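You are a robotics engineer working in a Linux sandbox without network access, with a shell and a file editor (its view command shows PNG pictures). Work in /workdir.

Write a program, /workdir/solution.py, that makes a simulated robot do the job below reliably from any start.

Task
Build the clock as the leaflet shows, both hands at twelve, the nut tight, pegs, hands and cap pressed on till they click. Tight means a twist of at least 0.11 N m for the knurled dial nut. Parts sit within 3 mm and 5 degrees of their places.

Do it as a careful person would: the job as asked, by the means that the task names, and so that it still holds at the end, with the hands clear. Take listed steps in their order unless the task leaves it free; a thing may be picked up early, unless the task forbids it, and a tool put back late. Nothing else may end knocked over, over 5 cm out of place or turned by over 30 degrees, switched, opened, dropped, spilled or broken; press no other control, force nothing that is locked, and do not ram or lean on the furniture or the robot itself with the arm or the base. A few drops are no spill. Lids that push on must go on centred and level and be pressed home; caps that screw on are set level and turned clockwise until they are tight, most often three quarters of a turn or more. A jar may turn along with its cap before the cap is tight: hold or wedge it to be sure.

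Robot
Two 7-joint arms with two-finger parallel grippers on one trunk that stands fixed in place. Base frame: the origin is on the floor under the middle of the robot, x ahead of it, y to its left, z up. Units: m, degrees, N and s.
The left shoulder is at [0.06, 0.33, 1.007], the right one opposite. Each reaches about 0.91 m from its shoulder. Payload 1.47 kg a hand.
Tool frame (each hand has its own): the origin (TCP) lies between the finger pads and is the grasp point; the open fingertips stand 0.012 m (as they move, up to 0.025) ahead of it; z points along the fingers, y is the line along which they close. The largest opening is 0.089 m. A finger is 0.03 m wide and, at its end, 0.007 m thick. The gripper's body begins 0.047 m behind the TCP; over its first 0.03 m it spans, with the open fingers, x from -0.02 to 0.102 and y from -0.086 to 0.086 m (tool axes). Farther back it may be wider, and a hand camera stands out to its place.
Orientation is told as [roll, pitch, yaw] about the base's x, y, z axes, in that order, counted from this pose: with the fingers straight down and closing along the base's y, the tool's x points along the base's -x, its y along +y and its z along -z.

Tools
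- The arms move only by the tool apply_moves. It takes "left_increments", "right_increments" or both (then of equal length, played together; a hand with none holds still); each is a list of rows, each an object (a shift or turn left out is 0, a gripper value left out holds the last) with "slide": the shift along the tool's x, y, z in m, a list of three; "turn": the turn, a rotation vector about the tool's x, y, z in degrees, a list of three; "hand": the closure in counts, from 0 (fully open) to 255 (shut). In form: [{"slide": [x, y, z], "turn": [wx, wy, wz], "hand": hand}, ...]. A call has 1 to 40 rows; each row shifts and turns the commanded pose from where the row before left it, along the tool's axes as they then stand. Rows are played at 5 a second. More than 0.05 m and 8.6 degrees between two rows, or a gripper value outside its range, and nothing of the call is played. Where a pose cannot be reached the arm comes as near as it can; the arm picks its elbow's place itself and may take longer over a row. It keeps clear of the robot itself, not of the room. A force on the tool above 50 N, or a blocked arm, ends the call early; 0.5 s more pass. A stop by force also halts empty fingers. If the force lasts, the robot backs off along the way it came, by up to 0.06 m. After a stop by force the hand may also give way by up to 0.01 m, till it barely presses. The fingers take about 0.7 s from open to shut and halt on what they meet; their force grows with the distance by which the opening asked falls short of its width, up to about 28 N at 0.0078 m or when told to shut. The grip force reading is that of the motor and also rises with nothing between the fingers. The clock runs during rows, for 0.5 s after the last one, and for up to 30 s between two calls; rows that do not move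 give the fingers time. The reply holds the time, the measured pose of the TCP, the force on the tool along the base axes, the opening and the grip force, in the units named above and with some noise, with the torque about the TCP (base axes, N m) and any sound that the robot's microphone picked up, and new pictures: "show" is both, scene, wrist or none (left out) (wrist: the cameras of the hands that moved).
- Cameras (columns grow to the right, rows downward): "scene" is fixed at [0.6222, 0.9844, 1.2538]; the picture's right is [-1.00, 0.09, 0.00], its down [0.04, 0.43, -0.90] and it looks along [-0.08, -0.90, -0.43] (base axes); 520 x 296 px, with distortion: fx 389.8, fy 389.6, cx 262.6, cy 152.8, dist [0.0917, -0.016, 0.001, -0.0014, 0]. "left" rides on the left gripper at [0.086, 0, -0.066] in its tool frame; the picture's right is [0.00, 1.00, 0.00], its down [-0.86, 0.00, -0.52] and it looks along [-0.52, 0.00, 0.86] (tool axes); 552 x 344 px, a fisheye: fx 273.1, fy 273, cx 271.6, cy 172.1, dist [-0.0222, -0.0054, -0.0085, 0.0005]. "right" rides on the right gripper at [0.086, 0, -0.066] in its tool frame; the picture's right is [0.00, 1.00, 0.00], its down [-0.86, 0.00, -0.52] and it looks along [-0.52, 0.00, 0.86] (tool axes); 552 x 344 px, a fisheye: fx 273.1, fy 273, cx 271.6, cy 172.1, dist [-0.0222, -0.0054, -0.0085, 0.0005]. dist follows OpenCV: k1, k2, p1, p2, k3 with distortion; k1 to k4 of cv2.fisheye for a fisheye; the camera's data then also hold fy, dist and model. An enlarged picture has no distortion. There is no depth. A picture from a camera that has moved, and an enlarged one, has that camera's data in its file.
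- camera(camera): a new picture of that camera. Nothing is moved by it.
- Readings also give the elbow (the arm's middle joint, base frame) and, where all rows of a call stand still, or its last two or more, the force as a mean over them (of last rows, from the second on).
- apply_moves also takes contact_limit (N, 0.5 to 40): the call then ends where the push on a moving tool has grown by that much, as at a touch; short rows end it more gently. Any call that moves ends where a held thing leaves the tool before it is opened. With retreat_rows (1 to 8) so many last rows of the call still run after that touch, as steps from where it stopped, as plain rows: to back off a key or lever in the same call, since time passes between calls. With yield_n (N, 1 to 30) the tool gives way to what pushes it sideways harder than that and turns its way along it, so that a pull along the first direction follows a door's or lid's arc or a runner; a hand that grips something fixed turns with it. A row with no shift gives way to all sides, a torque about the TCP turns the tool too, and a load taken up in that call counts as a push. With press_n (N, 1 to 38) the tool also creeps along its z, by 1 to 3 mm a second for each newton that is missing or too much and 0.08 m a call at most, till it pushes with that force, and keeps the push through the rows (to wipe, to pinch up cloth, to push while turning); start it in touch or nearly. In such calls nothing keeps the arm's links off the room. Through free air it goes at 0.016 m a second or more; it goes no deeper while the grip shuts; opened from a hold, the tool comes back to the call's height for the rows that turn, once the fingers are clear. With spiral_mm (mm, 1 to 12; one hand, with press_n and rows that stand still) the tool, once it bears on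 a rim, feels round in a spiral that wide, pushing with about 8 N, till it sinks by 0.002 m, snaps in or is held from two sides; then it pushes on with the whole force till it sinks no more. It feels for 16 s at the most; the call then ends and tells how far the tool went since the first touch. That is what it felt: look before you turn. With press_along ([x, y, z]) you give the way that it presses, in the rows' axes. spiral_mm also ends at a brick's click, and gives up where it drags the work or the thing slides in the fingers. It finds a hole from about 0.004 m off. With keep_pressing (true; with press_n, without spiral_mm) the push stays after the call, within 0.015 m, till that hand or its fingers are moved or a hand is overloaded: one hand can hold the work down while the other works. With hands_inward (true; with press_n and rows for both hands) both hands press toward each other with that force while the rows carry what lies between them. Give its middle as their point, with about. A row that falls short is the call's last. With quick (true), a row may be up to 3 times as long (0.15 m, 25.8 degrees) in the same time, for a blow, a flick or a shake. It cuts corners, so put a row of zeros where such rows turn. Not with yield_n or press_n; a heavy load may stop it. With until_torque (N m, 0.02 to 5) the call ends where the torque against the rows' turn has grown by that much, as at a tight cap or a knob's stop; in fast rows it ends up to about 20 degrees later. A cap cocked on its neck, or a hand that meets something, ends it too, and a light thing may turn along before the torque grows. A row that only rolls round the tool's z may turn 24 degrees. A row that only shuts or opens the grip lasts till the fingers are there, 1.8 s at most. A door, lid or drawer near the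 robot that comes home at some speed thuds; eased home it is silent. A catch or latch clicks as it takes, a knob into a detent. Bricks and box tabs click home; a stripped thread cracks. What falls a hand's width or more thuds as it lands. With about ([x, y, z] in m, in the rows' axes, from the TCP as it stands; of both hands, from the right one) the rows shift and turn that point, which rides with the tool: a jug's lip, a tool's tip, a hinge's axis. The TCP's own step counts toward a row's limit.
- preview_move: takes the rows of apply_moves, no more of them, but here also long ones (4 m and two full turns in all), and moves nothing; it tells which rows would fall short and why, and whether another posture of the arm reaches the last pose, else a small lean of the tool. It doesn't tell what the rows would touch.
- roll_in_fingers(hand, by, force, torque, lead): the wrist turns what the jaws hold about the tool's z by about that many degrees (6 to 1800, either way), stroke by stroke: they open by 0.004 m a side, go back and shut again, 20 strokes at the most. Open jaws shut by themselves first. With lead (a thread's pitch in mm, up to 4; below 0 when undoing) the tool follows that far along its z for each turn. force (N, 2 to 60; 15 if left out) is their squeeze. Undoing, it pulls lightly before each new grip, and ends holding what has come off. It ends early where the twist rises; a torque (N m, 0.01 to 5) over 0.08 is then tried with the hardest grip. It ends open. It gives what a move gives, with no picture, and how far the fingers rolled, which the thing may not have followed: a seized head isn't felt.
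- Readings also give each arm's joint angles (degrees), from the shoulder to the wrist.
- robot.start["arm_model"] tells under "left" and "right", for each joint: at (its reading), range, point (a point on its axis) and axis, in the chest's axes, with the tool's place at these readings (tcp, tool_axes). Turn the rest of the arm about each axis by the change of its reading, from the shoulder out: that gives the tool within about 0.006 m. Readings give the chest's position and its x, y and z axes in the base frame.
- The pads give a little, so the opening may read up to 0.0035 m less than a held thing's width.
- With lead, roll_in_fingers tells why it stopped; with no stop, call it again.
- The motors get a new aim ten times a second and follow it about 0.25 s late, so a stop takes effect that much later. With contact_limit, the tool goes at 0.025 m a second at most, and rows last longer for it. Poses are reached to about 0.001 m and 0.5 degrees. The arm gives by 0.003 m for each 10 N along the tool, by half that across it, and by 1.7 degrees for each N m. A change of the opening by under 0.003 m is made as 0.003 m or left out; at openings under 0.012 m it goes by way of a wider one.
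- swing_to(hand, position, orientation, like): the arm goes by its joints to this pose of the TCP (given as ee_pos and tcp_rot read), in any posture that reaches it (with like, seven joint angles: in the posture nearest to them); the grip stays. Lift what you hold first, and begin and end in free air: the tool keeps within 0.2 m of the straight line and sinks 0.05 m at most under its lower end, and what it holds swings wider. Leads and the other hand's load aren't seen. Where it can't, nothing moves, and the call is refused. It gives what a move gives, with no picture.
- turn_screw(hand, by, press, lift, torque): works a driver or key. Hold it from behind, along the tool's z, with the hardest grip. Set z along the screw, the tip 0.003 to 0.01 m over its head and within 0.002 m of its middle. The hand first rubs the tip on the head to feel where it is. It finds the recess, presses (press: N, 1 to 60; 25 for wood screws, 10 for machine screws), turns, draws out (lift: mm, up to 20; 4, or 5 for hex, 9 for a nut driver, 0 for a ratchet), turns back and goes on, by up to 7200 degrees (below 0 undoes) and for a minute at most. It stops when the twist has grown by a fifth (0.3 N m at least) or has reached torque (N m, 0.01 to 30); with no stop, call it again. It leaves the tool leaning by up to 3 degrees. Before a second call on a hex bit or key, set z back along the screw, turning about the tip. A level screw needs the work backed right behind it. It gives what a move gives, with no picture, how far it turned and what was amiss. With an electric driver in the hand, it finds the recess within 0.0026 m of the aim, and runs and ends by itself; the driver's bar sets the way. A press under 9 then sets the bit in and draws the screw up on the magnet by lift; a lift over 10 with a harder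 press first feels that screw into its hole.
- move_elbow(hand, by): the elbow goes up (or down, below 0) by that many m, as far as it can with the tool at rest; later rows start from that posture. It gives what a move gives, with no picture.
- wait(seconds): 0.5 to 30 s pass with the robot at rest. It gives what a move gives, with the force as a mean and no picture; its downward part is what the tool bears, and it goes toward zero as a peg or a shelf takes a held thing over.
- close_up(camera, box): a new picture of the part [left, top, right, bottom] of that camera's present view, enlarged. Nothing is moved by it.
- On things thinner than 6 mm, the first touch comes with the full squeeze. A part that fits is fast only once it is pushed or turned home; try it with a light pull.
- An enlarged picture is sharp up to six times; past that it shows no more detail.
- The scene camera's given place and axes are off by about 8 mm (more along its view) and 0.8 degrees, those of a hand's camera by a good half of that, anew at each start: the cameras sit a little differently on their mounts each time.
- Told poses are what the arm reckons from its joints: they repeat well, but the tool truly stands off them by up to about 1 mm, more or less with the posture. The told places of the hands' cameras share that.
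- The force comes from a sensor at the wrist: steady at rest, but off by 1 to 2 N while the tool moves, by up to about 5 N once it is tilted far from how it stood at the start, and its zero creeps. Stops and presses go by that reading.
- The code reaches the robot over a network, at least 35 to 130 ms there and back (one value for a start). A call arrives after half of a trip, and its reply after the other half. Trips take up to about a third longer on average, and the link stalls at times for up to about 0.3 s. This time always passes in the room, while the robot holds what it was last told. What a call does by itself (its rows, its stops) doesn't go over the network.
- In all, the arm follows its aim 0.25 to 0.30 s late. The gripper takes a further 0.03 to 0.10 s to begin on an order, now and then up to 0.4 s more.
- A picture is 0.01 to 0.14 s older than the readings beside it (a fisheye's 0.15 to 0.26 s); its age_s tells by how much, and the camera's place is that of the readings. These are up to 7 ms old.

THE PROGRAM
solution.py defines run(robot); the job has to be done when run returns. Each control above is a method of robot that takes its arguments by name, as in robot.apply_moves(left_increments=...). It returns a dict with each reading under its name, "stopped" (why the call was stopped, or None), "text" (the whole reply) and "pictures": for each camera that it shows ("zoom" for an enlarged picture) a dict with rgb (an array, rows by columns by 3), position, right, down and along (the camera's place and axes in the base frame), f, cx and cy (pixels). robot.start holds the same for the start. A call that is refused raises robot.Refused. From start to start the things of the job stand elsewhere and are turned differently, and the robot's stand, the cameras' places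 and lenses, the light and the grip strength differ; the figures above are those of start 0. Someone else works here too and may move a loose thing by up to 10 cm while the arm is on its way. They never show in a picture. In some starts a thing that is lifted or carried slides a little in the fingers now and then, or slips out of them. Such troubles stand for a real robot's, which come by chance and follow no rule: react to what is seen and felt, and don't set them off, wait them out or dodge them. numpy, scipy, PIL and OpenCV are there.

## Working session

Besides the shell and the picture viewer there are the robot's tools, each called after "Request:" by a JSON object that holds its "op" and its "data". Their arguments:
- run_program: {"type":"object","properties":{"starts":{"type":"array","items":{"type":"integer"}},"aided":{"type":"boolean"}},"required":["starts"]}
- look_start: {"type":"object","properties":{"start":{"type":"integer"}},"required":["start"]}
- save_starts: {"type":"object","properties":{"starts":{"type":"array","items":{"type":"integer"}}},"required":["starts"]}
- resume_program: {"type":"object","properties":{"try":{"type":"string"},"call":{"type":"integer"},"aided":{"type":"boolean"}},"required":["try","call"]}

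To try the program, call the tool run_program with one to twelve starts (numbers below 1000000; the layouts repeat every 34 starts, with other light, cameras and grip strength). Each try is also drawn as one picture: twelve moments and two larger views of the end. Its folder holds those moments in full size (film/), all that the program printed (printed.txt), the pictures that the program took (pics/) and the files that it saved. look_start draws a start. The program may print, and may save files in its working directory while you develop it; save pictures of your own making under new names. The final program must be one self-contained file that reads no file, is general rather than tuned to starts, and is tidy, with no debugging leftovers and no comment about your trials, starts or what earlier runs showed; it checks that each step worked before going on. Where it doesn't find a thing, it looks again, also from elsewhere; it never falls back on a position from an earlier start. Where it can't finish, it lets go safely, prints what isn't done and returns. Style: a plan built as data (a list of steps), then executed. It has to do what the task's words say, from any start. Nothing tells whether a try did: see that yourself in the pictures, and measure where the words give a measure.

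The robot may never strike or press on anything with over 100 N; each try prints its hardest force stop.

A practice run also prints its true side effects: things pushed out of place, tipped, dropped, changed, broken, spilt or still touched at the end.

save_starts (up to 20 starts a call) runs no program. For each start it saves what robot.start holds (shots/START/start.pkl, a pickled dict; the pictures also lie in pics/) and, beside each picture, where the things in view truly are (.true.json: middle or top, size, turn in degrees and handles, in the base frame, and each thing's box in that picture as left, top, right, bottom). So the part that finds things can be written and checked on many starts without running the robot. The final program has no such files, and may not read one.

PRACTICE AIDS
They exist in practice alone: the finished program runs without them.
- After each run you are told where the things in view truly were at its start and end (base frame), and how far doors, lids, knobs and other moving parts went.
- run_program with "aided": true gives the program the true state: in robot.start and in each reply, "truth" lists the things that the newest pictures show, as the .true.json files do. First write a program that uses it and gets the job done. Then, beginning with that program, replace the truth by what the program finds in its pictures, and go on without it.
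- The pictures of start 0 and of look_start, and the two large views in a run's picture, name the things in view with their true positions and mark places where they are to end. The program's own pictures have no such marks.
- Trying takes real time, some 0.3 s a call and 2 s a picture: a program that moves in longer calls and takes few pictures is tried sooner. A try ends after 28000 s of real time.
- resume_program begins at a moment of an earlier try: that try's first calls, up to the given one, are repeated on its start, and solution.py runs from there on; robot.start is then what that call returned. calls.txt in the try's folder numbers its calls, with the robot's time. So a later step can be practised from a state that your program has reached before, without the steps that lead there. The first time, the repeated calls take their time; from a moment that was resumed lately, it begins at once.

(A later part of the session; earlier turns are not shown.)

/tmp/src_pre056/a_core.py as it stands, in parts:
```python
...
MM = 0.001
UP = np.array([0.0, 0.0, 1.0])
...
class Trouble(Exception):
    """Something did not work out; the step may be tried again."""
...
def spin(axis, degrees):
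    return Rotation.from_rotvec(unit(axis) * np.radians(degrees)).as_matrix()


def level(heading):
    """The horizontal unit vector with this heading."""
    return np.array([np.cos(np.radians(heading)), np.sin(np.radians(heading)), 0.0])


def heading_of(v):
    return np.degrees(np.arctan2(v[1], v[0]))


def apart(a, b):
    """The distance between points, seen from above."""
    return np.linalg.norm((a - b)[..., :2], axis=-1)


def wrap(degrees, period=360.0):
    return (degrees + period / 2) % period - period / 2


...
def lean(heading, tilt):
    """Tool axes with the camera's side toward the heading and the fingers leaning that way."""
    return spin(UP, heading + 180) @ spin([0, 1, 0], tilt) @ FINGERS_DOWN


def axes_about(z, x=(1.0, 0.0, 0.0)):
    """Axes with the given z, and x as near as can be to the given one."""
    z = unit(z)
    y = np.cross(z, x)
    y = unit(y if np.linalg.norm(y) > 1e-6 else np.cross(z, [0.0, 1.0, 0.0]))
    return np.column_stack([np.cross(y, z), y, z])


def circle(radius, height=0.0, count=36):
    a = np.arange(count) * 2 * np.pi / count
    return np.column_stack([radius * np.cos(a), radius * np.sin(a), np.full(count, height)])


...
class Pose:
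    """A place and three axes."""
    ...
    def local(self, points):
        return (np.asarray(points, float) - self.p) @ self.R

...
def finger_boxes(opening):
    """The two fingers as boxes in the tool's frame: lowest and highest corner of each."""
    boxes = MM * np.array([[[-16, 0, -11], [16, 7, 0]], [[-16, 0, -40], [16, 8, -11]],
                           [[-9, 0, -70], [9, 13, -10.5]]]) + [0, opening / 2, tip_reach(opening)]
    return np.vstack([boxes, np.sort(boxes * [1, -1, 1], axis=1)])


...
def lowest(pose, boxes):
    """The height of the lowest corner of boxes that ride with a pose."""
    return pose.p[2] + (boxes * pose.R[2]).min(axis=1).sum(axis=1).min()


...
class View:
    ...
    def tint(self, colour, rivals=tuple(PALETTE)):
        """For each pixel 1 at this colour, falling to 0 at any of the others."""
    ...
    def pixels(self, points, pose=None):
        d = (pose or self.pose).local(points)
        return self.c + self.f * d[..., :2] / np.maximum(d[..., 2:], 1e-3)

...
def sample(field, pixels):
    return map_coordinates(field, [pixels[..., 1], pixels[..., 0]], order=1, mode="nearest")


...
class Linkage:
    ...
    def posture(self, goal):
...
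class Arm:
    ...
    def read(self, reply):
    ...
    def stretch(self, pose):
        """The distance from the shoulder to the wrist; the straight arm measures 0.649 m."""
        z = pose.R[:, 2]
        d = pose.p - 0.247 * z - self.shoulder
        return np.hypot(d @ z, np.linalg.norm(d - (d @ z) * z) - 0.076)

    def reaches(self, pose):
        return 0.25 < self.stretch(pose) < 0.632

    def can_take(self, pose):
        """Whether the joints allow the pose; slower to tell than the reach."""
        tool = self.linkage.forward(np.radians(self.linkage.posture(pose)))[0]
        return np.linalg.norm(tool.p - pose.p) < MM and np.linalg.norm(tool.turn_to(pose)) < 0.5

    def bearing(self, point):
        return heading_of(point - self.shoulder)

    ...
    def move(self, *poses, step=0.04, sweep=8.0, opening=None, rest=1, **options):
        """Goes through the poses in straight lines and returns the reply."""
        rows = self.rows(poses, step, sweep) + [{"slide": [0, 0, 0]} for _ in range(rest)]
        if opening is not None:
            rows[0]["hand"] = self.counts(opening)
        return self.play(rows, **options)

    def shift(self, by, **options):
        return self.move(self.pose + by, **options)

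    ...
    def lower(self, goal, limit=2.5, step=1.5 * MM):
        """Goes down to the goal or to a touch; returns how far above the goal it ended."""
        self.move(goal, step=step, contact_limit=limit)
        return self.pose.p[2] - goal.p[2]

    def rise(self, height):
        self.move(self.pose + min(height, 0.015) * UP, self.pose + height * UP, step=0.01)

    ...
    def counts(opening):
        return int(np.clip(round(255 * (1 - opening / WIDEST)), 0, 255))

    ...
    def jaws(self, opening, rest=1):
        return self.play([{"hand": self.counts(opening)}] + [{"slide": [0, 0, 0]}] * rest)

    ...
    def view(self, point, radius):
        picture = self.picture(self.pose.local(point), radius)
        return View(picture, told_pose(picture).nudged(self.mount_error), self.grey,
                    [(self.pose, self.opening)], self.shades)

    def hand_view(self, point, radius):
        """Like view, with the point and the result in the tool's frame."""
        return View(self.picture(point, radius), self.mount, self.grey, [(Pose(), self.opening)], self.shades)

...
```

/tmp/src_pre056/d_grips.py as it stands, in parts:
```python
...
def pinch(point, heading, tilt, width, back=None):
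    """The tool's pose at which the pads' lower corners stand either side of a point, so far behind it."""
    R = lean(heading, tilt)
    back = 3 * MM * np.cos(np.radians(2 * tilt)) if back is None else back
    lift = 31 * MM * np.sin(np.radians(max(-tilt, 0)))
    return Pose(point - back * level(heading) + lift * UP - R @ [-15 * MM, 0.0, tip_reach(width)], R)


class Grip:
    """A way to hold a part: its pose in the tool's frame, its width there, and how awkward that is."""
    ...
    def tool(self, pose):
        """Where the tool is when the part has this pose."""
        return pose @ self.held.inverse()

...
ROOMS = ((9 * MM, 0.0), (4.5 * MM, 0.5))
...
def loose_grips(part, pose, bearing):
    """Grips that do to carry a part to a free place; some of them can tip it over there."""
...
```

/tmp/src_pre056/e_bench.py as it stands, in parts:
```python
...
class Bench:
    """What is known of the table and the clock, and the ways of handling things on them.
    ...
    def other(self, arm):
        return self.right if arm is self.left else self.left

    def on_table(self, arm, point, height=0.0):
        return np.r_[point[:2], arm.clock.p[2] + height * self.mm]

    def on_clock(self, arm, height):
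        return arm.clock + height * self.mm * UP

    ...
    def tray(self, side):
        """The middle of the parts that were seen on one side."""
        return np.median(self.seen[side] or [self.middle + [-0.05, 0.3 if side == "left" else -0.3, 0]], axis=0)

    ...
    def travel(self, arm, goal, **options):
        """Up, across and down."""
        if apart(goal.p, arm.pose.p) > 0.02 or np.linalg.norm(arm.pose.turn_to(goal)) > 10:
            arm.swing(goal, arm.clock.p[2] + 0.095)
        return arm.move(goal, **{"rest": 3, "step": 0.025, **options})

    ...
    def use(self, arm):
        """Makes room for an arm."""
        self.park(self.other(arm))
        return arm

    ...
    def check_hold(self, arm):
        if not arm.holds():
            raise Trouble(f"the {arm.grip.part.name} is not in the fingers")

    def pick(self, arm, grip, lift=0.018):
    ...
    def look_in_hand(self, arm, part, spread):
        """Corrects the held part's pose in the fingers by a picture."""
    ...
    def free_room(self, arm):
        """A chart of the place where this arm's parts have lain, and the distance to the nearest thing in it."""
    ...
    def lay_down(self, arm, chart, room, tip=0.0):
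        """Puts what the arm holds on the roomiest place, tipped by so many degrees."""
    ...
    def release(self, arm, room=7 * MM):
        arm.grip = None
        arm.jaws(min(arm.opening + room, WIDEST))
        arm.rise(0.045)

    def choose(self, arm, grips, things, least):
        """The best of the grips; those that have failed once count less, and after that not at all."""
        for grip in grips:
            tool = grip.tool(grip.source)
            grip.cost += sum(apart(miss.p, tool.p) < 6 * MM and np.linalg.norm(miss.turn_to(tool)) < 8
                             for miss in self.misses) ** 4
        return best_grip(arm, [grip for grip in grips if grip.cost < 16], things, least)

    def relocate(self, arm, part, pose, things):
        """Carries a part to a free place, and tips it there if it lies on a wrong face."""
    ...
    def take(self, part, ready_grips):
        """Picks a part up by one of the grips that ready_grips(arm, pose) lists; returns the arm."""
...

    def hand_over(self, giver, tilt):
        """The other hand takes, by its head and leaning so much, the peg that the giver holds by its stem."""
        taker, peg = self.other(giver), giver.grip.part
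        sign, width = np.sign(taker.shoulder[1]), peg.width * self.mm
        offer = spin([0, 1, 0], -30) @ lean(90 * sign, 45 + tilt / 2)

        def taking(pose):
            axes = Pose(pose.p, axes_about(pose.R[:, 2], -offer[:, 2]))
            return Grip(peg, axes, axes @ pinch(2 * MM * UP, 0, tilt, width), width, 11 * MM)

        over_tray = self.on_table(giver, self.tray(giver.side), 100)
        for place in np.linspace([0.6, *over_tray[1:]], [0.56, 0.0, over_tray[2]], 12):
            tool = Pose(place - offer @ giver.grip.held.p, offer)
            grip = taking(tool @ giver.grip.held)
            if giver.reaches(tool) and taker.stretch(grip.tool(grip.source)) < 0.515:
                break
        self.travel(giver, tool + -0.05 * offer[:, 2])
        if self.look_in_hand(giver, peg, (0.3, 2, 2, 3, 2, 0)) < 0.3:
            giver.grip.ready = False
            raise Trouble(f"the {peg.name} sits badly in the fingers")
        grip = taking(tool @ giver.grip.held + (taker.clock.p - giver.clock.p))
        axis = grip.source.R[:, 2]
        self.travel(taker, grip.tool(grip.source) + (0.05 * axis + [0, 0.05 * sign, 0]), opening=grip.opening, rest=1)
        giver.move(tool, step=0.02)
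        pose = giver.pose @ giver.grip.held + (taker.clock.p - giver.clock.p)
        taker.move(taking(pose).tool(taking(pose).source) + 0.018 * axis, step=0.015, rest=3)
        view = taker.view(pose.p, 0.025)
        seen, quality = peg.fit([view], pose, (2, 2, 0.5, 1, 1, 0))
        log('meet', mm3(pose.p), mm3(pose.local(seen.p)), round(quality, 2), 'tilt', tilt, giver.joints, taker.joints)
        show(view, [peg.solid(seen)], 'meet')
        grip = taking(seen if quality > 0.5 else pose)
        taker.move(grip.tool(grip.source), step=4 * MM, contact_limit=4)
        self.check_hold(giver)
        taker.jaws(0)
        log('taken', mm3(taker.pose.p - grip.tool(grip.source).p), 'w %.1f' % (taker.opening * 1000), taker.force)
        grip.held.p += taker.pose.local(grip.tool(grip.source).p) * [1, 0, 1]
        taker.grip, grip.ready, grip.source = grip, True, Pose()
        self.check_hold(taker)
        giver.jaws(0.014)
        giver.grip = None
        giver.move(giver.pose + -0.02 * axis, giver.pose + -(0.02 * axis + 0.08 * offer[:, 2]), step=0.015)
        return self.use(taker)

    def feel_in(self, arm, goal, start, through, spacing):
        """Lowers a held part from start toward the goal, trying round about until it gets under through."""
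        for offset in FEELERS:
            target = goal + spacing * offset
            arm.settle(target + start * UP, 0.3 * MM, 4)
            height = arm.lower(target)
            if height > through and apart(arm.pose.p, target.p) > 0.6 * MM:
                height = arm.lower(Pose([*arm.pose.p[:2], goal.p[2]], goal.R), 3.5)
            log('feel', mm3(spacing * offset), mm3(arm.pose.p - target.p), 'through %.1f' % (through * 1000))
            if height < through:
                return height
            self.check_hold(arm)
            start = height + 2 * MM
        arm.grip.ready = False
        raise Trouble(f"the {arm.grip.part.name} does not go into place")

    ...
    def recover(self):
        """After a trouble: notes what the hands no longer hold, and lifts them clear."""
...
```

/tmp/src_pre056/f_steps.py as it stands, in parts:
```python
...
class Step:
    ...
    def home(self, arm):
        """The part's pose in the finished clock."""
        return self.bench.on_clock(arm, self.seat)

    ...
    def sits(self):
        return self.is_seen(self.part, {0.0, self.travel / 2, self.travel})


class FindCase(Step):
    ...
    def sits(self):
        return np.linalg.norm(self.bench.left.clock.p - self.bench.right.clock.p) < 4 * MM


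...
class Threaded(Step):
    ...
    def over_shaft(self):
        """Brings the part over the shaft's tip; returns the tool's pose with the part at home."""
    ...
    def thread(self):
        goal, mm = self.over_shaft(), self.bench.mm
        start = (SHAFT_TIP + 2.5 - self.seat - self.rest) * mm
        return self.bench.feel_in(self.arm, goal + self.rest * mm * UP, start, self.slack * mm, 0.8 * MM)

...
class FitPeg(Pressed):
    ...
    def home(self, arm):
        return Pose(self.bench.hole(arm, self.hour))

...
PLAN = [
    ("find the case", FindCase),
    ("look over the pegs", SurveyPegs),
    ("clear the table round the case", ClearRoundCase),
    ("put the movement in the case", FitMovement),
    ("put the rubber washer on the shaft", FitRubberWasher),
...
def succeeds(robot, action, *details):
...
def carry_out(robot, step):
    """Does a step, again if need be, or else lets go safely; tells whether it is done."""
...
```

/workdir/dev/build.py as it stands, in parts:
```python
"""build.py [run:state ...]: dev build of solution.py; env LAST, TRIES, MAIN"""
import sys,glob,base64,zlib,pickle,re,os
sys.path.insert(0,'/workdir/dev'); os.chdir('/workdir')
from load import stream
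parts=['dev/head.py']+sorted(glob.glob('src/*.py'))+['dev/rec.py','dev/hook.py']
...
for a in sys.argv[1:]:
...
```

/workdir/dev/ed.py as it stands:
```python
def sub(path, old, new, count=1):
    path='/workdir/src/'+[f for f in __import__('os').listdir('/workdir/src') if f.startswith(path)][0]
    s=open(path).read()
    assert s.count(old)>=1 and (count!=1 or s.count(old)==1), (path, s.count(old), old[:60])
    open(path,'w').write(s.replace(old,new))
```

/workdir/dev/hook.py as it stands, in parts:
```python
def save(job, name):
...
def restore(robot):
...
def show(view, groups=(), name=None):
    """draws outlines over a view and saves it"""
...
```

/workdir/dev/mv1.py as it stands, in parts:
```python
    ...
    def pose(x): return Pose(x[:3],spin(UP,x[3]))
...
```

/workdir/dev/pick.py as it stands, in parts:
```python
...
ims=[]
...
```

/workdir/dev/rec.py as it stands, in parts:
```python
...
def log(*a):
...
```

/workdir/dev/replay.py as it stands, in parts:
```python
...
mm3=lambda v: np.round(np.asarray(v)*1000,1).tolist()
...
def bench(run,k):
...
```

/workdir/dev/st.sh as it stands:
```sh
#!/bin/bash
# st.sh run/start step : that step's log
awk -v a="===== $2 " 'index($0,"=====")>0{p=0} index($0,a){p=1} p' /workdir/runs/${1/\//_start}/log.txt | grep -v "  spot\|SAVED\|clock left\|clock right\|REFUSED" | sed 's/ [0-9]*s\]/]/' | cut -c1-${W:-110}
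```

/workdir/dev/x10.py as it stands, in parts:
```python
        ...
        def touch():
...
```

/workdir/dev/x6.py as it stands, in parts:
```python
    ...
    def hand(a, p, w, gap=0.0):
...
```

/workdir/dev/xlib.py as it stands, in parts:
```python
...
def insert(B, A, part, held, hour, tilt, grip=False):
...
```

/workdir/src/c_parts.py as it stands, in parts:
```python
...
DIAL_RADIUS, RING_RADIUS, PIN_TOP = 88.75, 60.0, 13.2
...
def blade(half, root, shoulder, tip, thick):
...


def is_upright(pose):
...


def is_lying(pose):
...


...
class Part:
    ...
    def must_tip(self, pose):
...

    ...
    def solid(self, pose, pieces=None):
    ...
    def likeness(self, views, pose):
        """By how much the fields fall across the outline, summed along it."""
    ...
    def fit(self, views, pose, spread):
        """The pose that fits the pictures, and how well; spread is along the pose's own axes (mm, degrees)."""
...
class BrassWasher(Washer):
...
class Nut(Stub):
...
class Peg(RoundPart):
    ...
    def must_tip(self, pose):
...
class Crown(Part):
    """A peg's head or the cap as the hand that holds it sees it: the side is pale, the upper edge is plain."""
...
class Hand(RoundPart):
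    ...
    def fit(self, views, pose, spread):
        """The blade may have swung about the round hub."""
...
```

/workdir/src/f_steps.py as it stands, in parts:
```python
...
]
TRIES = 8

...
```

View /workdir/v/a.png

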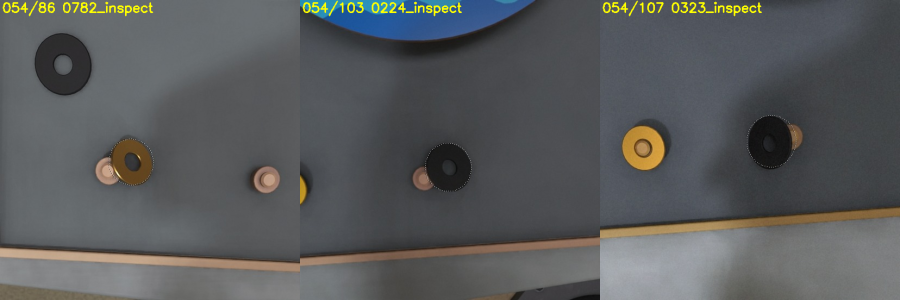

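```bash
cd /workdir && python - <<'E'
import sys; sys.path.insert(0,'dev')
from ed import sub
# tipping
sub('c','''    def must_tip(self, pose):
        return not is_upright(pose)
''','''    def tipping(self, pose):
        """By how many degrees it has to be tipped to fall on a better face."""
        return 0 if is_upright(pose) else 60 if is_lying(pose) else 76
''')
sub('c','''    def must_tip(self, pose):
        return not is_lying(pose)
''','''    def tipping(self, pose):
        return 0 if is_lying(pose) else 60
''')
sub('c','''class Washer(RoundPart):
    side''','''class Brass(RoundPart):
    def field(self, view):
        return view.warmth

    def convinces(self, views, pose):
        """The hour hand's hub is as round and as warm, but red."""
        return super().convinces(views, pose) and self.tint_on_top(views[-1], pose, "red") < 0.3


class Washer(RoundPart):
    side''')
sub('c','''class BrassWasher(Washer):
    name, radius, height, plain = "brass washer", 9.9, 1.6, 28.0

    def field(self, view):
        return view.warmth
''','''class BrassWasher(Brass, Washer):
    name, radius, height, plain = "brass washer", 9.9, 1.6, 28.0
''')
sub('c','''class Nut(Stub):
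    name, radius, height, plain = "nut", 9.6, 7.9, 27.0

    def field(self, view):
        return view.warmth
''','''class Nut(Brass, Stub):
    name, radius, height, plain = "nut", 9.6, 7.9, 27.0
''')
sub('c','''    def overturned(self, pose):
''','''    def tint_on_top(self, view, pose, colour):
        return np.median(sample(view.tint(colour), view.pixels(pose(self.mm * circle(0.6 * self.radius, self.height)))))

    def overturned(self, pose):
''')
sub('d','''def contacts(points, heading):''','''def blade_grips(hand, pose):
    """Grips on the blade of an overturned hand that leave its hub free."""
    width, heading = np.ptp(hand.blade[:, 1]) * hand.mm, heading_of(-pose.R[:, 0])
    root = pose(hand.mm * np.array([hand.radius, 0, hand.height]))
    return [Grip(hand, pose, pinch(root + 2 * MM * UP, heading, 0, width, (31 + gap) * MM),
                 width, room, cost + 0.15 * gap) for gap in (2.5, 5) for room, cost in ROOMS]


def contacts(points, heading):''')
sub('d','''        tips = not is_lying(pose) or abs(wrap(heading - heading_of(pose.R[:, 2]))) < 1
''','''        tips = not is_lying(pose) or abs(wrap(heading - heading_of(pose.R[:, 2]))) < 1
        cost += isinstance(part, Washer) * np.ptp(touch[:, 2]) / (3 * MM)
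''')
sub('e','''            afloat = part.height < 2 and np.abs((pose.p[2] - arm.clock.p[2]) / self.mm - rests).min() > 2.5
''','''            floor = (np.vstack(part.solid(pose))[:, 2].min() - arm.clock.p[2]) / self.mm
            afloat = isinstance(part, Washer) and np.abs(floor - rests).min() > 2.5
''')
sub('e','''    def overview(self, spot):''','''    def is_on_pin(self, arm, pose):
        return is_upright(pose) and abs(pose.p[2] - self.on_clock(arm, PIN_TOP).p[2]) < 3.5 * MM

    def overview(self, spot):''')
sub('e','''> (3.5 if part.height < 2 else 2.0) * MM:''','''> (3.5 if isinstance(part, Washer) else 2.0) * MM:''')
sub('e','''        idle = arm.force
        arm.jaws(0.915 * grip.width if part.soft else 0, rest=1 + 3 * part.soft)''','''        idle, squashed = arm.force, 0.915 if self.is_on_pin(arm, pose) else 0.83
        arm.jaws(squashed * grip.width if part.soft else 0, rest=1 + 3 * part.soft)''')
sub('f','''        if abs(pose.p[2] - self.bench.on_clock(arm, PIN_TOP).p[2]) < 3.5 * MM:''','''        if self.bench.is_on_pin(arm, pose):''')
sub('e','''                height = arm.lower(grip.tool(pose) + -0.009 * UP, step=2.5 * MM) - 0.009
''','''                depth = min(0.009, lowest(grip.tool(pose), WRIST_BOXES) - places[0, 2] - 0.011)
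                height = arm.lower(grip.tool(pose) + -depth * UP, step=2.5 * MM) - max(depth, 0.0)
''')
sub('a','''def hand_boxes(opening):
    """The whole hand as boxes in the tool's frame: fingers, their links, body, camera and wrist."""''','''# The gripper's body, its motor, the camera and the wrist, likewise.
BODY_BOXES = MM * np.array([[[-21, -53, -120], [28, 53, -47]], [[-58, -42, -150], [45, 42, -82]],
                            [[0, -48, -105], [112, 48, -62]], [[-46, -46, -300], [46, 46, -120]]])


def hand_boxes(opening):
    """The whole hand: the fingers, their links and all behind them."""''')
sub('a','''    body = MM * np.array([[[-21, -53, -120], [28, 53, -47]], [[-58, -42, -150], [45, 42, -82]],
                          [[0, -48, -105], [112, 48, -62]], [[-46, -46, -300], [46, 46, -120]]])
    return np.vstack([finger_boxes(opening), links, np.sort(links * [1, -1, 1], axis=1), body])''','''    return np.vstack([finger_boxes(opening), links, np.sort(links * [1, -1, 1], axis=1), BODY_BOXES])''')
sub('e','WRIST_BOXES','BODY_BOXES')
sub('e','''    def relocate(self, arm, part, pose, things):
        """Carries a part to a free place, and tips it there if it lies on a wrong face."""
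        grips = lambda: loose_grips(part, pose, arm.bearing(pose.p))
        tipping = self.choose(arm, [grip for grip in grips() if grip.tips and part.must_tip(pose)], things, 0)
        grip = tipping or self.choose(arm, grips(), things, -3 * MM)
''','''    def relocate(self, arm, part, pose, things):
        """Carries a part to a free place; one that lies on a wrong face is tipped there, or turned between the hands."""
        grips, angle = lambda: loose_grips(part, pose, arm.bearing(pose.p)), part.tipping(pose)
        turning = isinstance(part, Hand) and not is_upright(pose) and self.choose(arm, blade_grips(part, pose), things, 0)
        tipping = angle and self.choose(arm, [grip for grip in grips() if grip.tips], things, 0)
        grip = turning or tipping or self.choose(arm, grips(), things, -3 * MM)
''')
sub('e','''        room = self.free_room(arm)
        self.pick(arm, grip)
        self.lay_down(arm, *room, 60 if tipping else 0)
''','''        room = self.free_room(self.other(arm) if turning else arm)
        self.pick(self.use(arm), grip)
        self.lay_down(self.hand_over(arm, 10) if turning else arm, *room, angle if tipping else 0)
''')
sub('f','''        return (quality > 0.4 or part.soft and part.convinces([view], pose)) and apart(pose.p, home.p) < 2.5 * MM
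''','''        return self.looks_right(view, pose, quality) and apart(pose.p, home.p) < 2.5 * MM

    def looks_right(self, view, pose, quality):
        return quality > 0.4
''')
sub('f','''or higher by one of the lifts; a soft one may hang askew."""''','''or higher by one of the lifts."""''')
sub('f','''    def look_in_hand(self, arm):
        pass

''','''    def look_in_hand(self, arm):
        pass

    def looks_right(self, view, pose, quality):
        """It may hang askew on the thread."""
        return quality > 0.4 or self.part.convinces([view], pose)

''')
sub('f','''        self.bench.look_in_hand(arm, Crown(self.part), (2, 2, 0.3, 1, 1, 0))

    def place(self):
        goal, arm = self.over_shaft(), self.arm''','''        self.bench.look_in_hand(arm, Crown(self.part), (2, 2, 0.3, 1, 1, 0))

    def looks_right(self, view, pose, quality):
        """It hides the minute hand's hub."""
        return quality > 0.4 and self.part.tint_on_top(view, pose, "blue") < 0.2

    def place(self):
        goal, arm = self.over_shaft(), self.arm''')
E
python - <<'E'
import sys; sys.path.insert(0,'/workdir/dev')
from replay import *
B,F=bench('053_start74',20)
print(np.degrees(B.left.linkage.limits).round().tolist(), B.left.clock.p, B.tray('left'), B.tray('right'))
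for roll in (-30,0,30,60,90):
  for gt in (65,90,95):
    for y in (0.0,0.1):
      out=[]
      for arm,sign in ((B.left,-1),(B.right,1)):
        R=spin([0,1,0],roll)@lean(90*sign,gt); p=Pose([0.56,y-sign*0.022,0.95],R)
        out.append((round(arm.stretch(p),3).item(),bool(arm.can_take(p)),arm.linkage.posture(p).round().astype(int).tolist()))
      if gt!=90 and (gt==95 or roll==-30): print(roll,gt,y,out)
E
grep -h "meet" runs/053_start7[456]/log.txt | cut -c1-200 | head -4
```

```text
[[-175.0, 175.0], [-116.0, 118.0], [-175.0, 175.0], [-3.0, 181.0], [-175.0, 175.0], [-95.0, 178.0], [-175.0, 175.0]] [ 0.72 -0.05  0.74] [0.61 0.3  0.75] [ 0.67 -0.32  0.75]
-30 65 0.0 [(0.386, True, [6, 38, 0, 104, -89, -61, 10]), (0.386, True, [6, 38, 0, 104, -89, -61, 10])]
-30 65 0.1 [(0.374, True, [2, 11, 0, 126, 85, 64, -165]), (0.422, True, [17, 41, 0, 97, -83, -54, 13])]
-30 95 0.0 [(0.444, True, [7, 64, 0, 77, -84, -90, 9]), (0.444, True, [7, 64, 0, 77, -84, -90, 9])]
-30 95 0.1 [(0.442, False, [-7, 63, 6, 78, -96, -93, 9]), (0.468, True, [17, 68, 0, 67, -77, -83, 13])]
0 95 0.0 [(0.434, True, [7, 62, 0, 82, -81, -90, 36]), (0.434, True, [7, 62, 0, 82, -81, -90, 36])]
0 95 0.1 [(0.432, True, [-6, 32, 0, 113, 88, 97, -145]), (0.459, True, [17, 66, 0, 73, -74, -83, 39])]
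30 95 0.0 [(0.424, True, [7, 30, 0, 115, 101, 88, -116]), (0.424, True, [7, 30, 0, 115, 101, 88, -116])]
30 95 0.1 [(0.42, True, [-5, 30, 0, 116, 90, 95, -116]), (0.45, True, [19, 34, 0, 109, 110, 80, -116])]
60 95 0.0 [(0.416, True, [8, 28, 0, 117, 102, 85, -86]), (0.416, True, [8, 28, 0, 117, 102, 85, -86])]
60 95 0.1 [(0.411, True, [-5, 28, 0, 118, 91, 92, -86]), (0.443, True, [20, 32, 0, 111, 111, 77, -86])]
90 95 0.0 [(0.412, True, [8, 27, 0, 118, 101, 82, -55]), (0.412, True, [8, 27, 0, 118, 101, 82, -55])]
90 95 0.1 [(0.407, True, [-5, 26, 0, 119, 90, 90, -55]), (0.44, True, [21, 30, 0, 112, 111, 74, -55])]
[326 435s] meet [588.0, -221.3, 846.5] [-0.9, 0.0, 0.0] 0.98 tilt 30 [ -17.1   28.6    5.5  117.    75.8   65.1 -175. ] [ 26.9  53.6   3.9  81.6 -78.8 -37.2  15.4]
[428 575s] meet [588.2, -222.0, 846.0] [-0.6, 0.0, 0.0] 0.99 tilt 30 [ -16.6   28.3    5.1  117.2   76.    64.9 -175.3] [ 26.6  54.    4.4  81.7 -77.9 -37.2  14. ]
[499 672s] meet [587.9, -221.9, 847.4] [-0.5, -0.5, 0.0] 0.98 tilt 30 [ -16.4   28.3    4.5  117.2   76.3   65.5 -175.4] [ 26.6  54.2   4.2  80.8 -79.5 -37.5  15.8]
[685 909s] meet [588.6, -221.2, 847.4] [-0.8, -0.6, 0.0] 0.97 tilt 30 [ -16.2   28.     4.7  117.4   76.3   64.9 -175.3] [ 27.5  53.2   3.1  80.5 -81.4 -36.3  19.1]
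```

```bash
cd /workdir && python - <<'E'
import sys,re; sys.path.insert(0,'dev')
from ed import sub
s=open('src/e_bench.py').read()
a=s.index('    def hand_over('); b=s.index('    def feel_in(')
new='''    def hand_over(self, giver, tilt):
        """The other arm takes, from its top and leaning so much, what the giver holds by its stem or blade."""
        taker, part = self.other(giver), giver.grip.part
        sign, width = np.sign(taker.shoulder[1]), part.width * self.mm
        ahead = round(giver.grip.held.R[2, 2])         # 1 if its top faces along the fingers, 0 if across
        offer = spin([0, 1, 0], 75 * ahead - 30) @ lean(90 * sign, 45 + 45 * ahead + tilt / 2)

        def taking(pose):
            axes = Pose(pose.p, axes_about(pose.R[:, 2], np.cross(pose.R[:, 2], -offer[:, 1])))
            return Grip(part, pose, axes @ pinch(2 * MM * UP, 0, tilt, width), width, 11 * MM)

        over_tray = self.on_table(giver, self.tray(giver.side), 100 + 90 * ahead)
        for place in np.linspace([0.6, *over_tray[1:]], [0.56, 0.0, over_tray[2]], 12):
            tool = Pose(place - offer @ giver.grip.held.p, offer)
            grip = taking(tool @ giver.grip.held)
            if giver.reaches(tool) and taker.stretch(grip.tool(grip.source)) < 0.515:
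                break
        self.travel(giver, tool + -0.05 * offer[:, 2])
        if self.look_in_hand(giver, part, (2, 2, 1, 3, 3, 2) if ahead else (0.3, 2, 2, 3, 2, 0)) < 0.3:
            giver.grip.ready = False
            raise Trouble(f"the {part.name} sits badly in the fingers")
        grip = taking(tool @ giver.grip.held + (taker.clock.p - giver.clock.p))
        axis = grip.source.R[:, 2]
        self.travel(taker, grip.tool(grip.source) + (0.05 * axis + [0, 0.05 * sign, 0]), opening=grip.opening, rest=1)
        giver.move(tool, step=0.02)
        pose = giver.pose @ giver.grip.held + (taker.clock.p - giver.clock.p)
        taker.move(taking(pose).tool(pose) + 0.018 * axis, step=0.015, rest=3)
        view = taker.view(pose.p, max(0.025, part.extent))
        seen, quality = part.fit([view], pose, (2, 2, 0.5, 1, 1, 0))
        log('meet', mm3(pose.p), mm3(pose.local(seen.p)), round(quality, 2), 'tilt', tilt, giver.joints, taker.joints)
        show(view, [part.solid(seen)], 'meet')
        grip = taking(seen if quality > 0.5 else pose)
        taker.move(grip.tool(grip.source), step=4 * MM, contact_limit=4)
        self.check_hold(giver)
        taker.jaws(0)
        log('taken', mm3(taker.pose.p - grip.tool(grip.source).p), 'w %.1f' % (taker.opening * 1000), taker.force)
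        grip.held.p += taker.pose.local(grip.tool(grip.source).p) * [1, 0, 1]
        taker.grip, grip.ready, grip.source = grip, giver.grip.ready, Pose()
        self.check_hold(taker)
        giver.jaws(giver.grip.width + 9 * MM)
        giver.grip, away = None, -0.02 * offer[:, 0] * (1 - ahead)
        giver.move(giver.pose + away, giver.pose + (away - 0.08 * offer[:, 2]), step=0.015)
        return self.use(taker)

'''
open('src/e_bench.py','w').write(s[:a]+new+s[b:])
sub('f','TRIES = 8','TRIES = 12')
E
python - <<'E'
import sys; sys.path.insert(0,'/workdir/dev')
from replay import *
offer=lean(90,60); 
for z in (offer[:,0],offer[:,2]): print(axes_about(z,np.cross(z,-offer[:,1]))[:,0]@offer)
E
for s in 86 87 102 103 104 105 106 107; do echo -n "$s: "; for k in 20 21 22; do dev/st.sh 054/$s $k | awk '/DROPPED/{p=1} p&&/inspect/{printf "%s | ", $(NF-2); exit}'; done; grep -o "SAVED 2[02]d call [0-9]*" runs/054_start$s/log.txt | tr '\n' ' '; echo; done
```

```text
[ 0.  0. -1.]
[ 1.  0. -0.]
86: 0 | 0 | 89 | SAVED 20d call 2201 SAVED 22d call 2348 
87: 0 | 0 | 90 | SAVED 20d call 672 SAVED 22d call 877 
102: 180 | 0 | 178 | SAVED 20d call 1239 SAVED 22d call 2324 
103: 1 | 0 | 179 | SAVED 20d call 2227 SAVED 22d call 2415 
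104: 180 | 1 | 178 | SAVED 20d call 860 SAVED 22d call 1645 
105: 1 | 0 | 90 | SAVED 20d call 932 SAVED 22d call 1109 
106: 180 | 1 | 179 | SAVED 20d call 805 SAVED 22d call 1853 
107: 1 | 1 | 1 | SAVED 20d call 3084 SAVED 22d call 3231 
```

```bash
cd /workdir && cat > dev/x19.py <<'E'
def run(robot):
    job = restore(robot); B, first = job if job else (Bench(REC), 0)
    global TRIES
    TRIES = DEV_TRIES
    class Taking:
        def __init__(s, step): s.step, s.bench, s.give_up = step, B, step.give_up
        def attempt(s, again):
            arm = s.step.take(); part = s.step.part
            if part.soft:
                arm.rise(0.02); arm.shift(0.03 * arm.pose.R[:, 1], rest=3); v = arm.hand_view(arm.grip.held.p, 0.025); show(v, [], 'hand')
                lk = part.likeness([v], arm.grip.held); log('rubber held %.1f' % lk)
                if lk < 3: B.release(arm); raise Trouble('rubber missed')
    try:
        for i, (name, kind, *details) in list(enumerate(PLAN))[first:LAST]:
            if i in SKIP: continue
            log('=====', i, name, 'cpu %.0f' % time.process_time())
            if i > first: save((B, i), str(i))
            rng = np.random.default_rng(int(abs(B.right.clock.p[1]) * 1e4) + i + SEED)
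            for n in range(DROPS.get(i, 0)):
                step = kind(B, *details)
                if not carry_out(REC, Taking(step)): print('FAILED take', i, n); break
                arm = step.arm
                arm.shift(rng.uniform(0.01, 0.06) * UP, step=0.02, rest=0)
                way = level(heading_of(B.tray(arm.side) - arm.pose.p) + rng.uniform(-120, 120))
                rows = arm.rows([arm.pose + (rng.uniform(0.02, 0.04) * way + 0.02 * UP)], 0.01, 8)
                rows[-2]['hand'] = arm.counts(arm.opening + 0.012); succeeds(REC, arm.play, rows); arm.jaws(0)
                log('TROUBLE DROPPED'); B.recover(); save((B, i), '%dd%d' % (i, n))
            else:
                if not carry_out(REC, kind(B, *details)): print('FAILED', i, name)
        for arm in B.arms: succeeds(REC, B.park, arm)
    except Exception:
        log(traceback.format_exc()); print('CRASH', traceback.format_exc()[-300:])
E
(echo "DROPS={20:3,22:2}; SEED=1"; cat dev/x19.py) > /tmp/m.py; MAIN=/tmp/m.py TRIES=5 SKIP="range(6,20)" python dev/build.py
```

```text
(no output)
```

Request:
{"op": "run_program", "data": {"starts": [108,109,110,111]}}

```text
start 108: the program ran to its end; ended at 1214 s after 868 calls; force stops 0; side effects: none; picture: runs/056_start108/film.png
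truly, at the start (base frame, m): clock case middle [0.746, -0.048, 0.753], turned -86.0 degrees; clock movement middle [0.625, 0.205, 0.77], turned -87.0 degrees; printed clock dial middle [0.77, 0.296, 0.78], turned -87.0 degrees; rubber washer middle [0.609, 0.298, 0.752], turned -87.0 degrees; brass washer middle [0.605, 0.375, 0.752], turned -87.0 degrees; teal hour peg middle [0.61, -0.365, 0.748], turned 67.0 degrees; teal hour peg middle [0.635, -0.436, 0.748], turned -47.0 degrees; orange hour peg middle [0.661, -0.34, 0.756], turned -78.0 degrees; teal hour peg middle [0.639, -0.239, 0.756], turned -78.0 degrees; teal hour peg middle [0.575, -0.224, 0.749], turned -23.0 degrees; orange hour peg middle [0.686, -0.208, 0.748], turned -54.0 degrees; teal hour peg middle [0.67, -0.29, 0.748], turned 0.0 degrees; teal hour peg middle [0.658, -0.389, 0.748], turned -57.0 degrees; orange hour peg middle [0.745, -0.391, 0.748], turned -112.0 degrees; teal hour peg middle [0.733, -0.279, 0.748], turned 32.0 degrees; teal hour peg middle [0.717, -0.328, 0.756], turned -78.0 degrees
truly, at the end (base frame, m): clock case middle [0.746, -0.048, 0.753], turned -86.0 degrees; clock movement middle [0.731, -0.049, 0.771], turned -86.0 degrees; printed clock dial middle [0.726, -0.049, 0.763], turned -86.0 degrees; rubber washer middle [0.725, -0.05, 0.76], turned -120.0 degrees; brass washer middle [0.605, 0.375, 0.752], turned -87.0 degrees; teal hour peg middle [0.61, -0.365, 0.748], turned 67.0 degrees; teal hour peg middle [0.635, -0.436, 0.748], turned -47.0 degrees; orange hour peg middle [0.661, -0.34, 0.756], turned -78.0 degrees; teal hour peg middle [0.639, -0.239, 0.756], turned -78.0 degrees; teal hour peg middle [0.575, -0.224, 0.749], turned -23.0 degrees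; orange hour peg middle [0.686, -0.208, 0.748], turned -54.0 degrees; teal hour peg middle [0.67, -0.29, 0.748], turned 0.0 degrees; teal hour peg middle [0.658, -0.389, 0.748], turned -57.0 degrees; orange hour peg middle [0.745, -0.391, 0.748], turned -112.0 degrees; teal hour peg middle [0.733, -0.279, 0.748], turned 32.0 degrees; teal hour peg middle [0.717, -0.328, 0.756], turned -78.0 degrees
  trouble: no hour hand is found
  trouble: no hour hand is found
  trouble: no hour hand is found
  trouble: no hour hand is found
  trouble: no hour hand is found
FAILED take 20 1

start 109: the program ran to its end; ended at 757 s after 597 calls; force stops 0; side effects: none; picture: runs/056_start109/film.png
truly, at the start (base frame, m): clock case middle [0.673, 0.002, 0.746], turned -87.0 degrees; clock movement middle [0.574, 0.254, 0.762], turned -90.0 degrees; printed clock dial middle [0.708, 0.328, 0.77], turned -90.0 degrees; rubber washer middle [0.564, 0.338, 0.745], turned -90.0 degrees; brass washer middle [0.564, 0.407, 0.745], turned -90.0 degrees; teal hour peg middle [0.55, -0.251, 0.749], turned -91.0 degrees; teal hour peg middle [0.529, -0.318, 0.742], turned -140.0 degrees; orange hour peg middle [0.601, -0.252, 0.749], turned -91.0 degrees; teal hour peg middle [0.572, -0.106, 0.737], turned -158.0 degrees; teal hour peg middle [0.504, -0.099, 0.737], turned -5.0 degrees; orange hour peg middle [0.652, -0.106, 0.737], turned -147.0 degrees; teal hour peg middle [0.603, -0.206, 0.749], turned -91.0 degrees; teal hour peg middle [0.6, -0.298, 0.749], turned -91.0 degrees; orange hour peg middle [0.651, -0.3, 0.749], turned -91.0 degrees; teal hour peg middle [0.653, -0.207, 0.749], turned -91.0 degrees; teal hour peg middle [0.636, -0.272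, 0.742], turned -133.0 degrees
truly, at the end (base frame, m): clock case middle [0.673, 0.002, 0.746], turned -87.0 degrees; clock movement middle [0.66, 0.001, 0.763], turned -87.0 degrees; printed clock dial middle [0.655, 0.0, 0.756], turned -86.0 degrees; rubber washer middle [0.654, 0.0, 0.753], turned -121.0 degrees; brass washer middle [0.564, 0.407, 0.745], turned -90.0 degrees; teal hour peg middle [0.55, -0.251, 0.749], turned -91.0 degrees; teal hour peg middle [0.529, -0.319, 0.742], turned -67.0 degrees; orange hour peg middle [0.601, -0.252, 0.749], turned -91.0 degrees; teal hour peg middle [0.572, -0.106, 0.737], turned -158.0 degrees; teal hour peg middle [0.504, -0.099, 0.737], turned -5.0 degrees; orange hour peg middle [0.702, -0.295, 0.742], turned -82.0 degrees; teal hour peg middle [0.603, -0.206, 0.749], turned -91.0 degrees; teal hour peg middle [0.6, -0.298, 0.749], turned -91.0 degrees; orange hour peg middle [0.651, -0.3, 0.749], turned -91.0 degrees; teal hour peg middle [0.653, -0.207, 0.749], turned -91.0 degrees; teal hour peg middle [0.637, -0.274, 0.742], turned -64.0 degrees

start 110: the program ran to its end; ended at 759 s after 582 calls; force stops 0; side effects: none; picture: runs/056_start110/film.png
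truly, at the start (base frame, m): clock case middle [0.691, -0.024, 0.759], turned -87.0 degrees; clock movement middle [0.595, 0.258, 0.775], turned -92.0 degrees; printed clock dial middle [0.737, 0.33, 0.784], turned -92.0 degrees; rubber washer middle [0.587, 0.345, 0.758], turned -92.0 degrees; brass washer middle [0.59, 0.418, 0.758], turned -92.0 degrees; teal hour peg middle [0.567, -0.264, 0.755], turned -55.0 degrees; teal hour peg middle [0.568, -0.361, 0.755], turned 87.0 degrees; orange hour peg middle [0.638, -0.294, 0.755], turned 78.0 degrees; teal hour peg middle [0.65, -0.155, 0.755], turned -48.0 degrees; teal hour peg middle [0.568, -0.15, 0.755], turned 144.0 degrees; orange hour peg middle [0.698, -0.124, 0.754], turned 101.0 degrees; teal hour peg middle [0.636, -0.222, 0.762], turned -92.0 degrees; teal hour peg middle [0.624, -0.347, 0.755], turned -16.0 degrees; orange hour peg middle [0.687, -0.361, 0.755], turned 12.0 degrees; teal hour peg middle [0.73, -0.206, 0.755], turned -8.0 degrees; teal hour peg middle [0.68, -0.257, 0.755], turned -62.0 degrees
truly, at the end (base frame, m): clock case middle [0.691, -0.024, 0.759], turned -87.0 degrees; clock movement middle [0.678, -0.025, 0.776], turned -87.0 degrees; printed clock dial middle [0.672, -0.025, 0.769], turned -87.0 degrees; rubber washer middle [0.671, -0.025, 0.766], turned -123.0 degrees; brass washer middle [0.59, 0.418, 0.758], turned -92.0 degrees; teal hour peg middle [0.567, -0.264, 0.755], turned -55.0 degrees; teal hour peg middle [0.568, -0.361, 0.755], turned 87.0 degrees; orange hour peg middle [0.638, -0.294, 0.755], turned 78.0 degrees; teal hour peg middle [0.651, -0.155, 0.755], turned -48.0 degrees; teal hour peg middle [0.568, -0.15, 0.755], turned 144.0 degrees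; orange hour peg middle [0.738, -0.28, 0.755], turned 105.0 degrees; teal hour peg middle [0.636, -0.222, 0.762], turned -92.0 degrees; teal hour peg middle [0.624, -0.347, 0.755], turned -16.0 degrees; orange hour peg middle [0.688, -0.361, 0.755], turned 12.0 degrees; teal hour peg middle [0.73, -0.206, 0.755], turned -8.0 degrees; teal hour peg middle [0.68, -0.257, 0.755], turned -62.0 degrees

start 111: the program ran to its end; ended at 1080 s after 773 calls; force stops 0; side effects: none; picture: runs/056_start111/film.png
truly, at the start (base frame, m): clock case middle [0.687, -0.003, 0.747], turned -91.0 degrees; clock movement middle [0.542, 0.236, 0.763], turned -93.0 degrees; printed clock dial middle [0.687, 0.309, 0.772], turned -93.0 degrees; rubber washer middle [0.535, 0.325, 0.746], turned -93.0 degrees; brass washer middle [0.538, 0.399, 0.746], turned -93.0 degrees; teal hour peg middle [0.53, -0.299, 0.742], turned -34.0 degrees; teal hour peg middle [0.549, -0.332, 0.749], turned -91.0 degrees; orange hour peg middle [0.604, -0.284, 0.749], turned -91.0 degrees; teal hour peg middle [0.586, -0.13, 0.736], turned 73.0 degrees; teal hour peg middle [0.532, -0.111, 0.736], turned -10.0 degrees; orange hour peg middle [0.648, -0.131, 0.736], turned 146.0 degrees; teal hour peg middle [0.61, -0.247, 0.742], turned -98.0 degrees; teal hour peg middle [0.591, -0.31, 0.742], turned 154.0 degrees; orange hour peg middle [0.657, -0.333, 0.749], turned -91.0 degrees; teal hour peg middle [0.67, -0.215, 0.742], turned -160.0 degrees; teal hour peg middle [0.658, -0.284, 0.749], turned -91.0 degrees
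truly, at the end (base frame, m): clock case middle [0.686, -0.003, 0.747], turned -91.0 degrees; clock movement middle [0.672, -0.003, 0.764], turned -91.0 degrees; printed clock dial middle [0.666, -0.003, 0.757], turned -91.0 degrees; rubber washer middle [0.666, -0.003, 0.754], turned -124.0 degrees; brass washer middle [0.538, 0.399, 0.746], turned -93.0 degrees; teal hour peg middle [0.53, -0.299, 0.742], turned -34.0 degrees; teal hour peg middle [0.549, -0.333, 0.749], turned -91.0 degrees; orange hour peg middle [0.604, -0.284, 0.749], turned -91.0 degrees; teal hour peg middle [0.586, -0.13, 0.736], turned 73.0 degrees; teal hour peg middle [0.532, -0.111, 0.736], turned -10.0 degrees; orange hour peg middle [0.648, -0.131, 0.736], turned 146.0 degrees; teal hour peg middle [0.61, -0.247, 0.742], turned -98.0 degrees; teal hour peg middle [0.591, -0.31, 0.742], turned 154.0 degrees; orange hour peg middle [0.657, -0.333, 0.749], turned -91.0 degrees; teal hour peg middle [0.67, -0.215, 0.742], turned -160.0 degrees; teal hour peg middle [0.658, -0.284, 0.749], turned -90.0 degrees
  trouble: the hour hand has moved
```

```bash
cd /workdir && cat > dev/ev.sh <<'E'
#!/bin/bash
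# ev.sh run/start step : compact events
W=300 /workdir/dev/st.sh $1 $2 | awk '/\] inspect/{printf "i(%s %s %s) ", $(NF-2),$(NF-1),$NF} /\] relocate/{printf "R%s ", ($3=="tips"?"t":"")} /\] meet/{printf "MEET "} /\] laid/{printf "L "} /TROUBLE/{s=$0; sub(/.*TROUBLE /,"",s); printf "%s <%s>\n   ", $1, substr(s,1,40)} /\] press/{printf "press:%s ", $NF} /\] sits/{printf "sits(%s %s) ", $(NF-1), $NF} END{print ""}' | cut -c1-${W:-200} | head -${3:-30}
E
chmod +x dev/ev.sh; for s in 108 109 110 111; do echo "== $s"; dev/ev.sh 056/$s 20 4; dev/ev.sh 056/$s 22; done; grep "spot hour" runs/056_start108/log.txt | head -12; python dev/pick.py 2 500 056/108:20:over:1 056/108:20:inspect:1
```

```text
== 108
i(1 0.99 48.9) [240] <DROPPED>
   i(1 0.49 31.2) [336] <no hour hand is found>
   [417] <no hour hand is found>
   i(1 0.48 30.4) [509] <no hour hand is found>
i(1 0.96 31.6) [784] <DROPPED>
   i(1 0.94 33.6) [813] <DROPPED>
   i(1 0.96 32.0) press:True sits(1.0 22.8) 
== 109
i(0 1.0 55.6) [258] <DROPPED>
   i(1 1.0 56.5) [287] <DROPPED>
   i(0 1.0 55.2) [315] <DROPPED>
   i(0 0.99 55.6) press:True sits(1.0 52.8) 
i(1 0.91 26.3) [433] <DROPPED>
   i(1 0.91 29.0) [463] <DROPPED>
   i(179 0.89 25.0) Rt L i(87 0.89 29.0) Rt L i(2 0.94 26.6) press:True sits(1.0 18.4) 
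== 110
i(0 0.98 62.4) [285] <DROPPED>
   i(1 1.0 63.6) [313] <DROPPED>
   i(0 0.91 56.5) [341] <DROPPED>
   i(180 0.29 25.5) i(1 0.97 59.6) press:True sits(1.0 61.6) 
i(0 0.9 30.0) [501] <DROPPED>
   i(1 0.94 31.3) [529] <DROPPED>
   i(1 0.96 31.6) press:True sits(1.0 21.7) 
== 111
i(0 0.99 67.4) [238] <DROPPED>
   i(0 1.0 67.0) [267] <DROPPED>
   i(0 0.99 67.8) [295] <DROPPED>
   i(180 0.97 65.9) R L i(179 0.92 64.0) R L i(180 0.94 65.4) R MEET L i(0 1.0 60.9) [425] <the hour hand has moved>
i(0 0.9 30.3) [585] <DROPPED>
   i(3 0.95 31.9) [613] <DROPPED>
   i(90 0.52 29.5) Rt L i(178 0.96 29.0) Rt L i(90 0.81 30.3) Rt L i(1 0.86 29.0) press:True sits(1.0 18.5) 
[216 319s]   spot hour hand [766.4, -214.5, 742.2] 1.0 43.9
[258 372s]   spot hour hand [748.1, -221.7, 742.2] 0.3 19.0
[261 375s]   spot hour hand [745.3, -220.8, 735.8] 0.39 17.8
[264 380s]   spot hour hand [752.6, -220.5, 743.5] 0.28 6.2
[270 388s]   spot hour hand [823.6, -43.7, 742.2] 0.22 15.2
[307 443s]   spot hour hand [747.7, -224.8, 735.8] 0.43 24.3
[307 443s]   spot hour hand [832.2, -26.3, 743.5] 0.24 18.7
[313 453s]   spot hour hand [747.6, -217.3, 743.5] 0.42 29.5
[318 463s]   spot hour hand [832.4, -51.8, 744.2] 0.22 17.8
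[343 500s]   spot hour hand [750.3, -218.2, 735.8] 0.4 20.4
[346 504s]   spot hour hand [750.1, -220.3, 749.9] 0.29 6.4
[352 512s]   spot hour hand [745.5, -221.5, 735.8] 0.38 18.5
```

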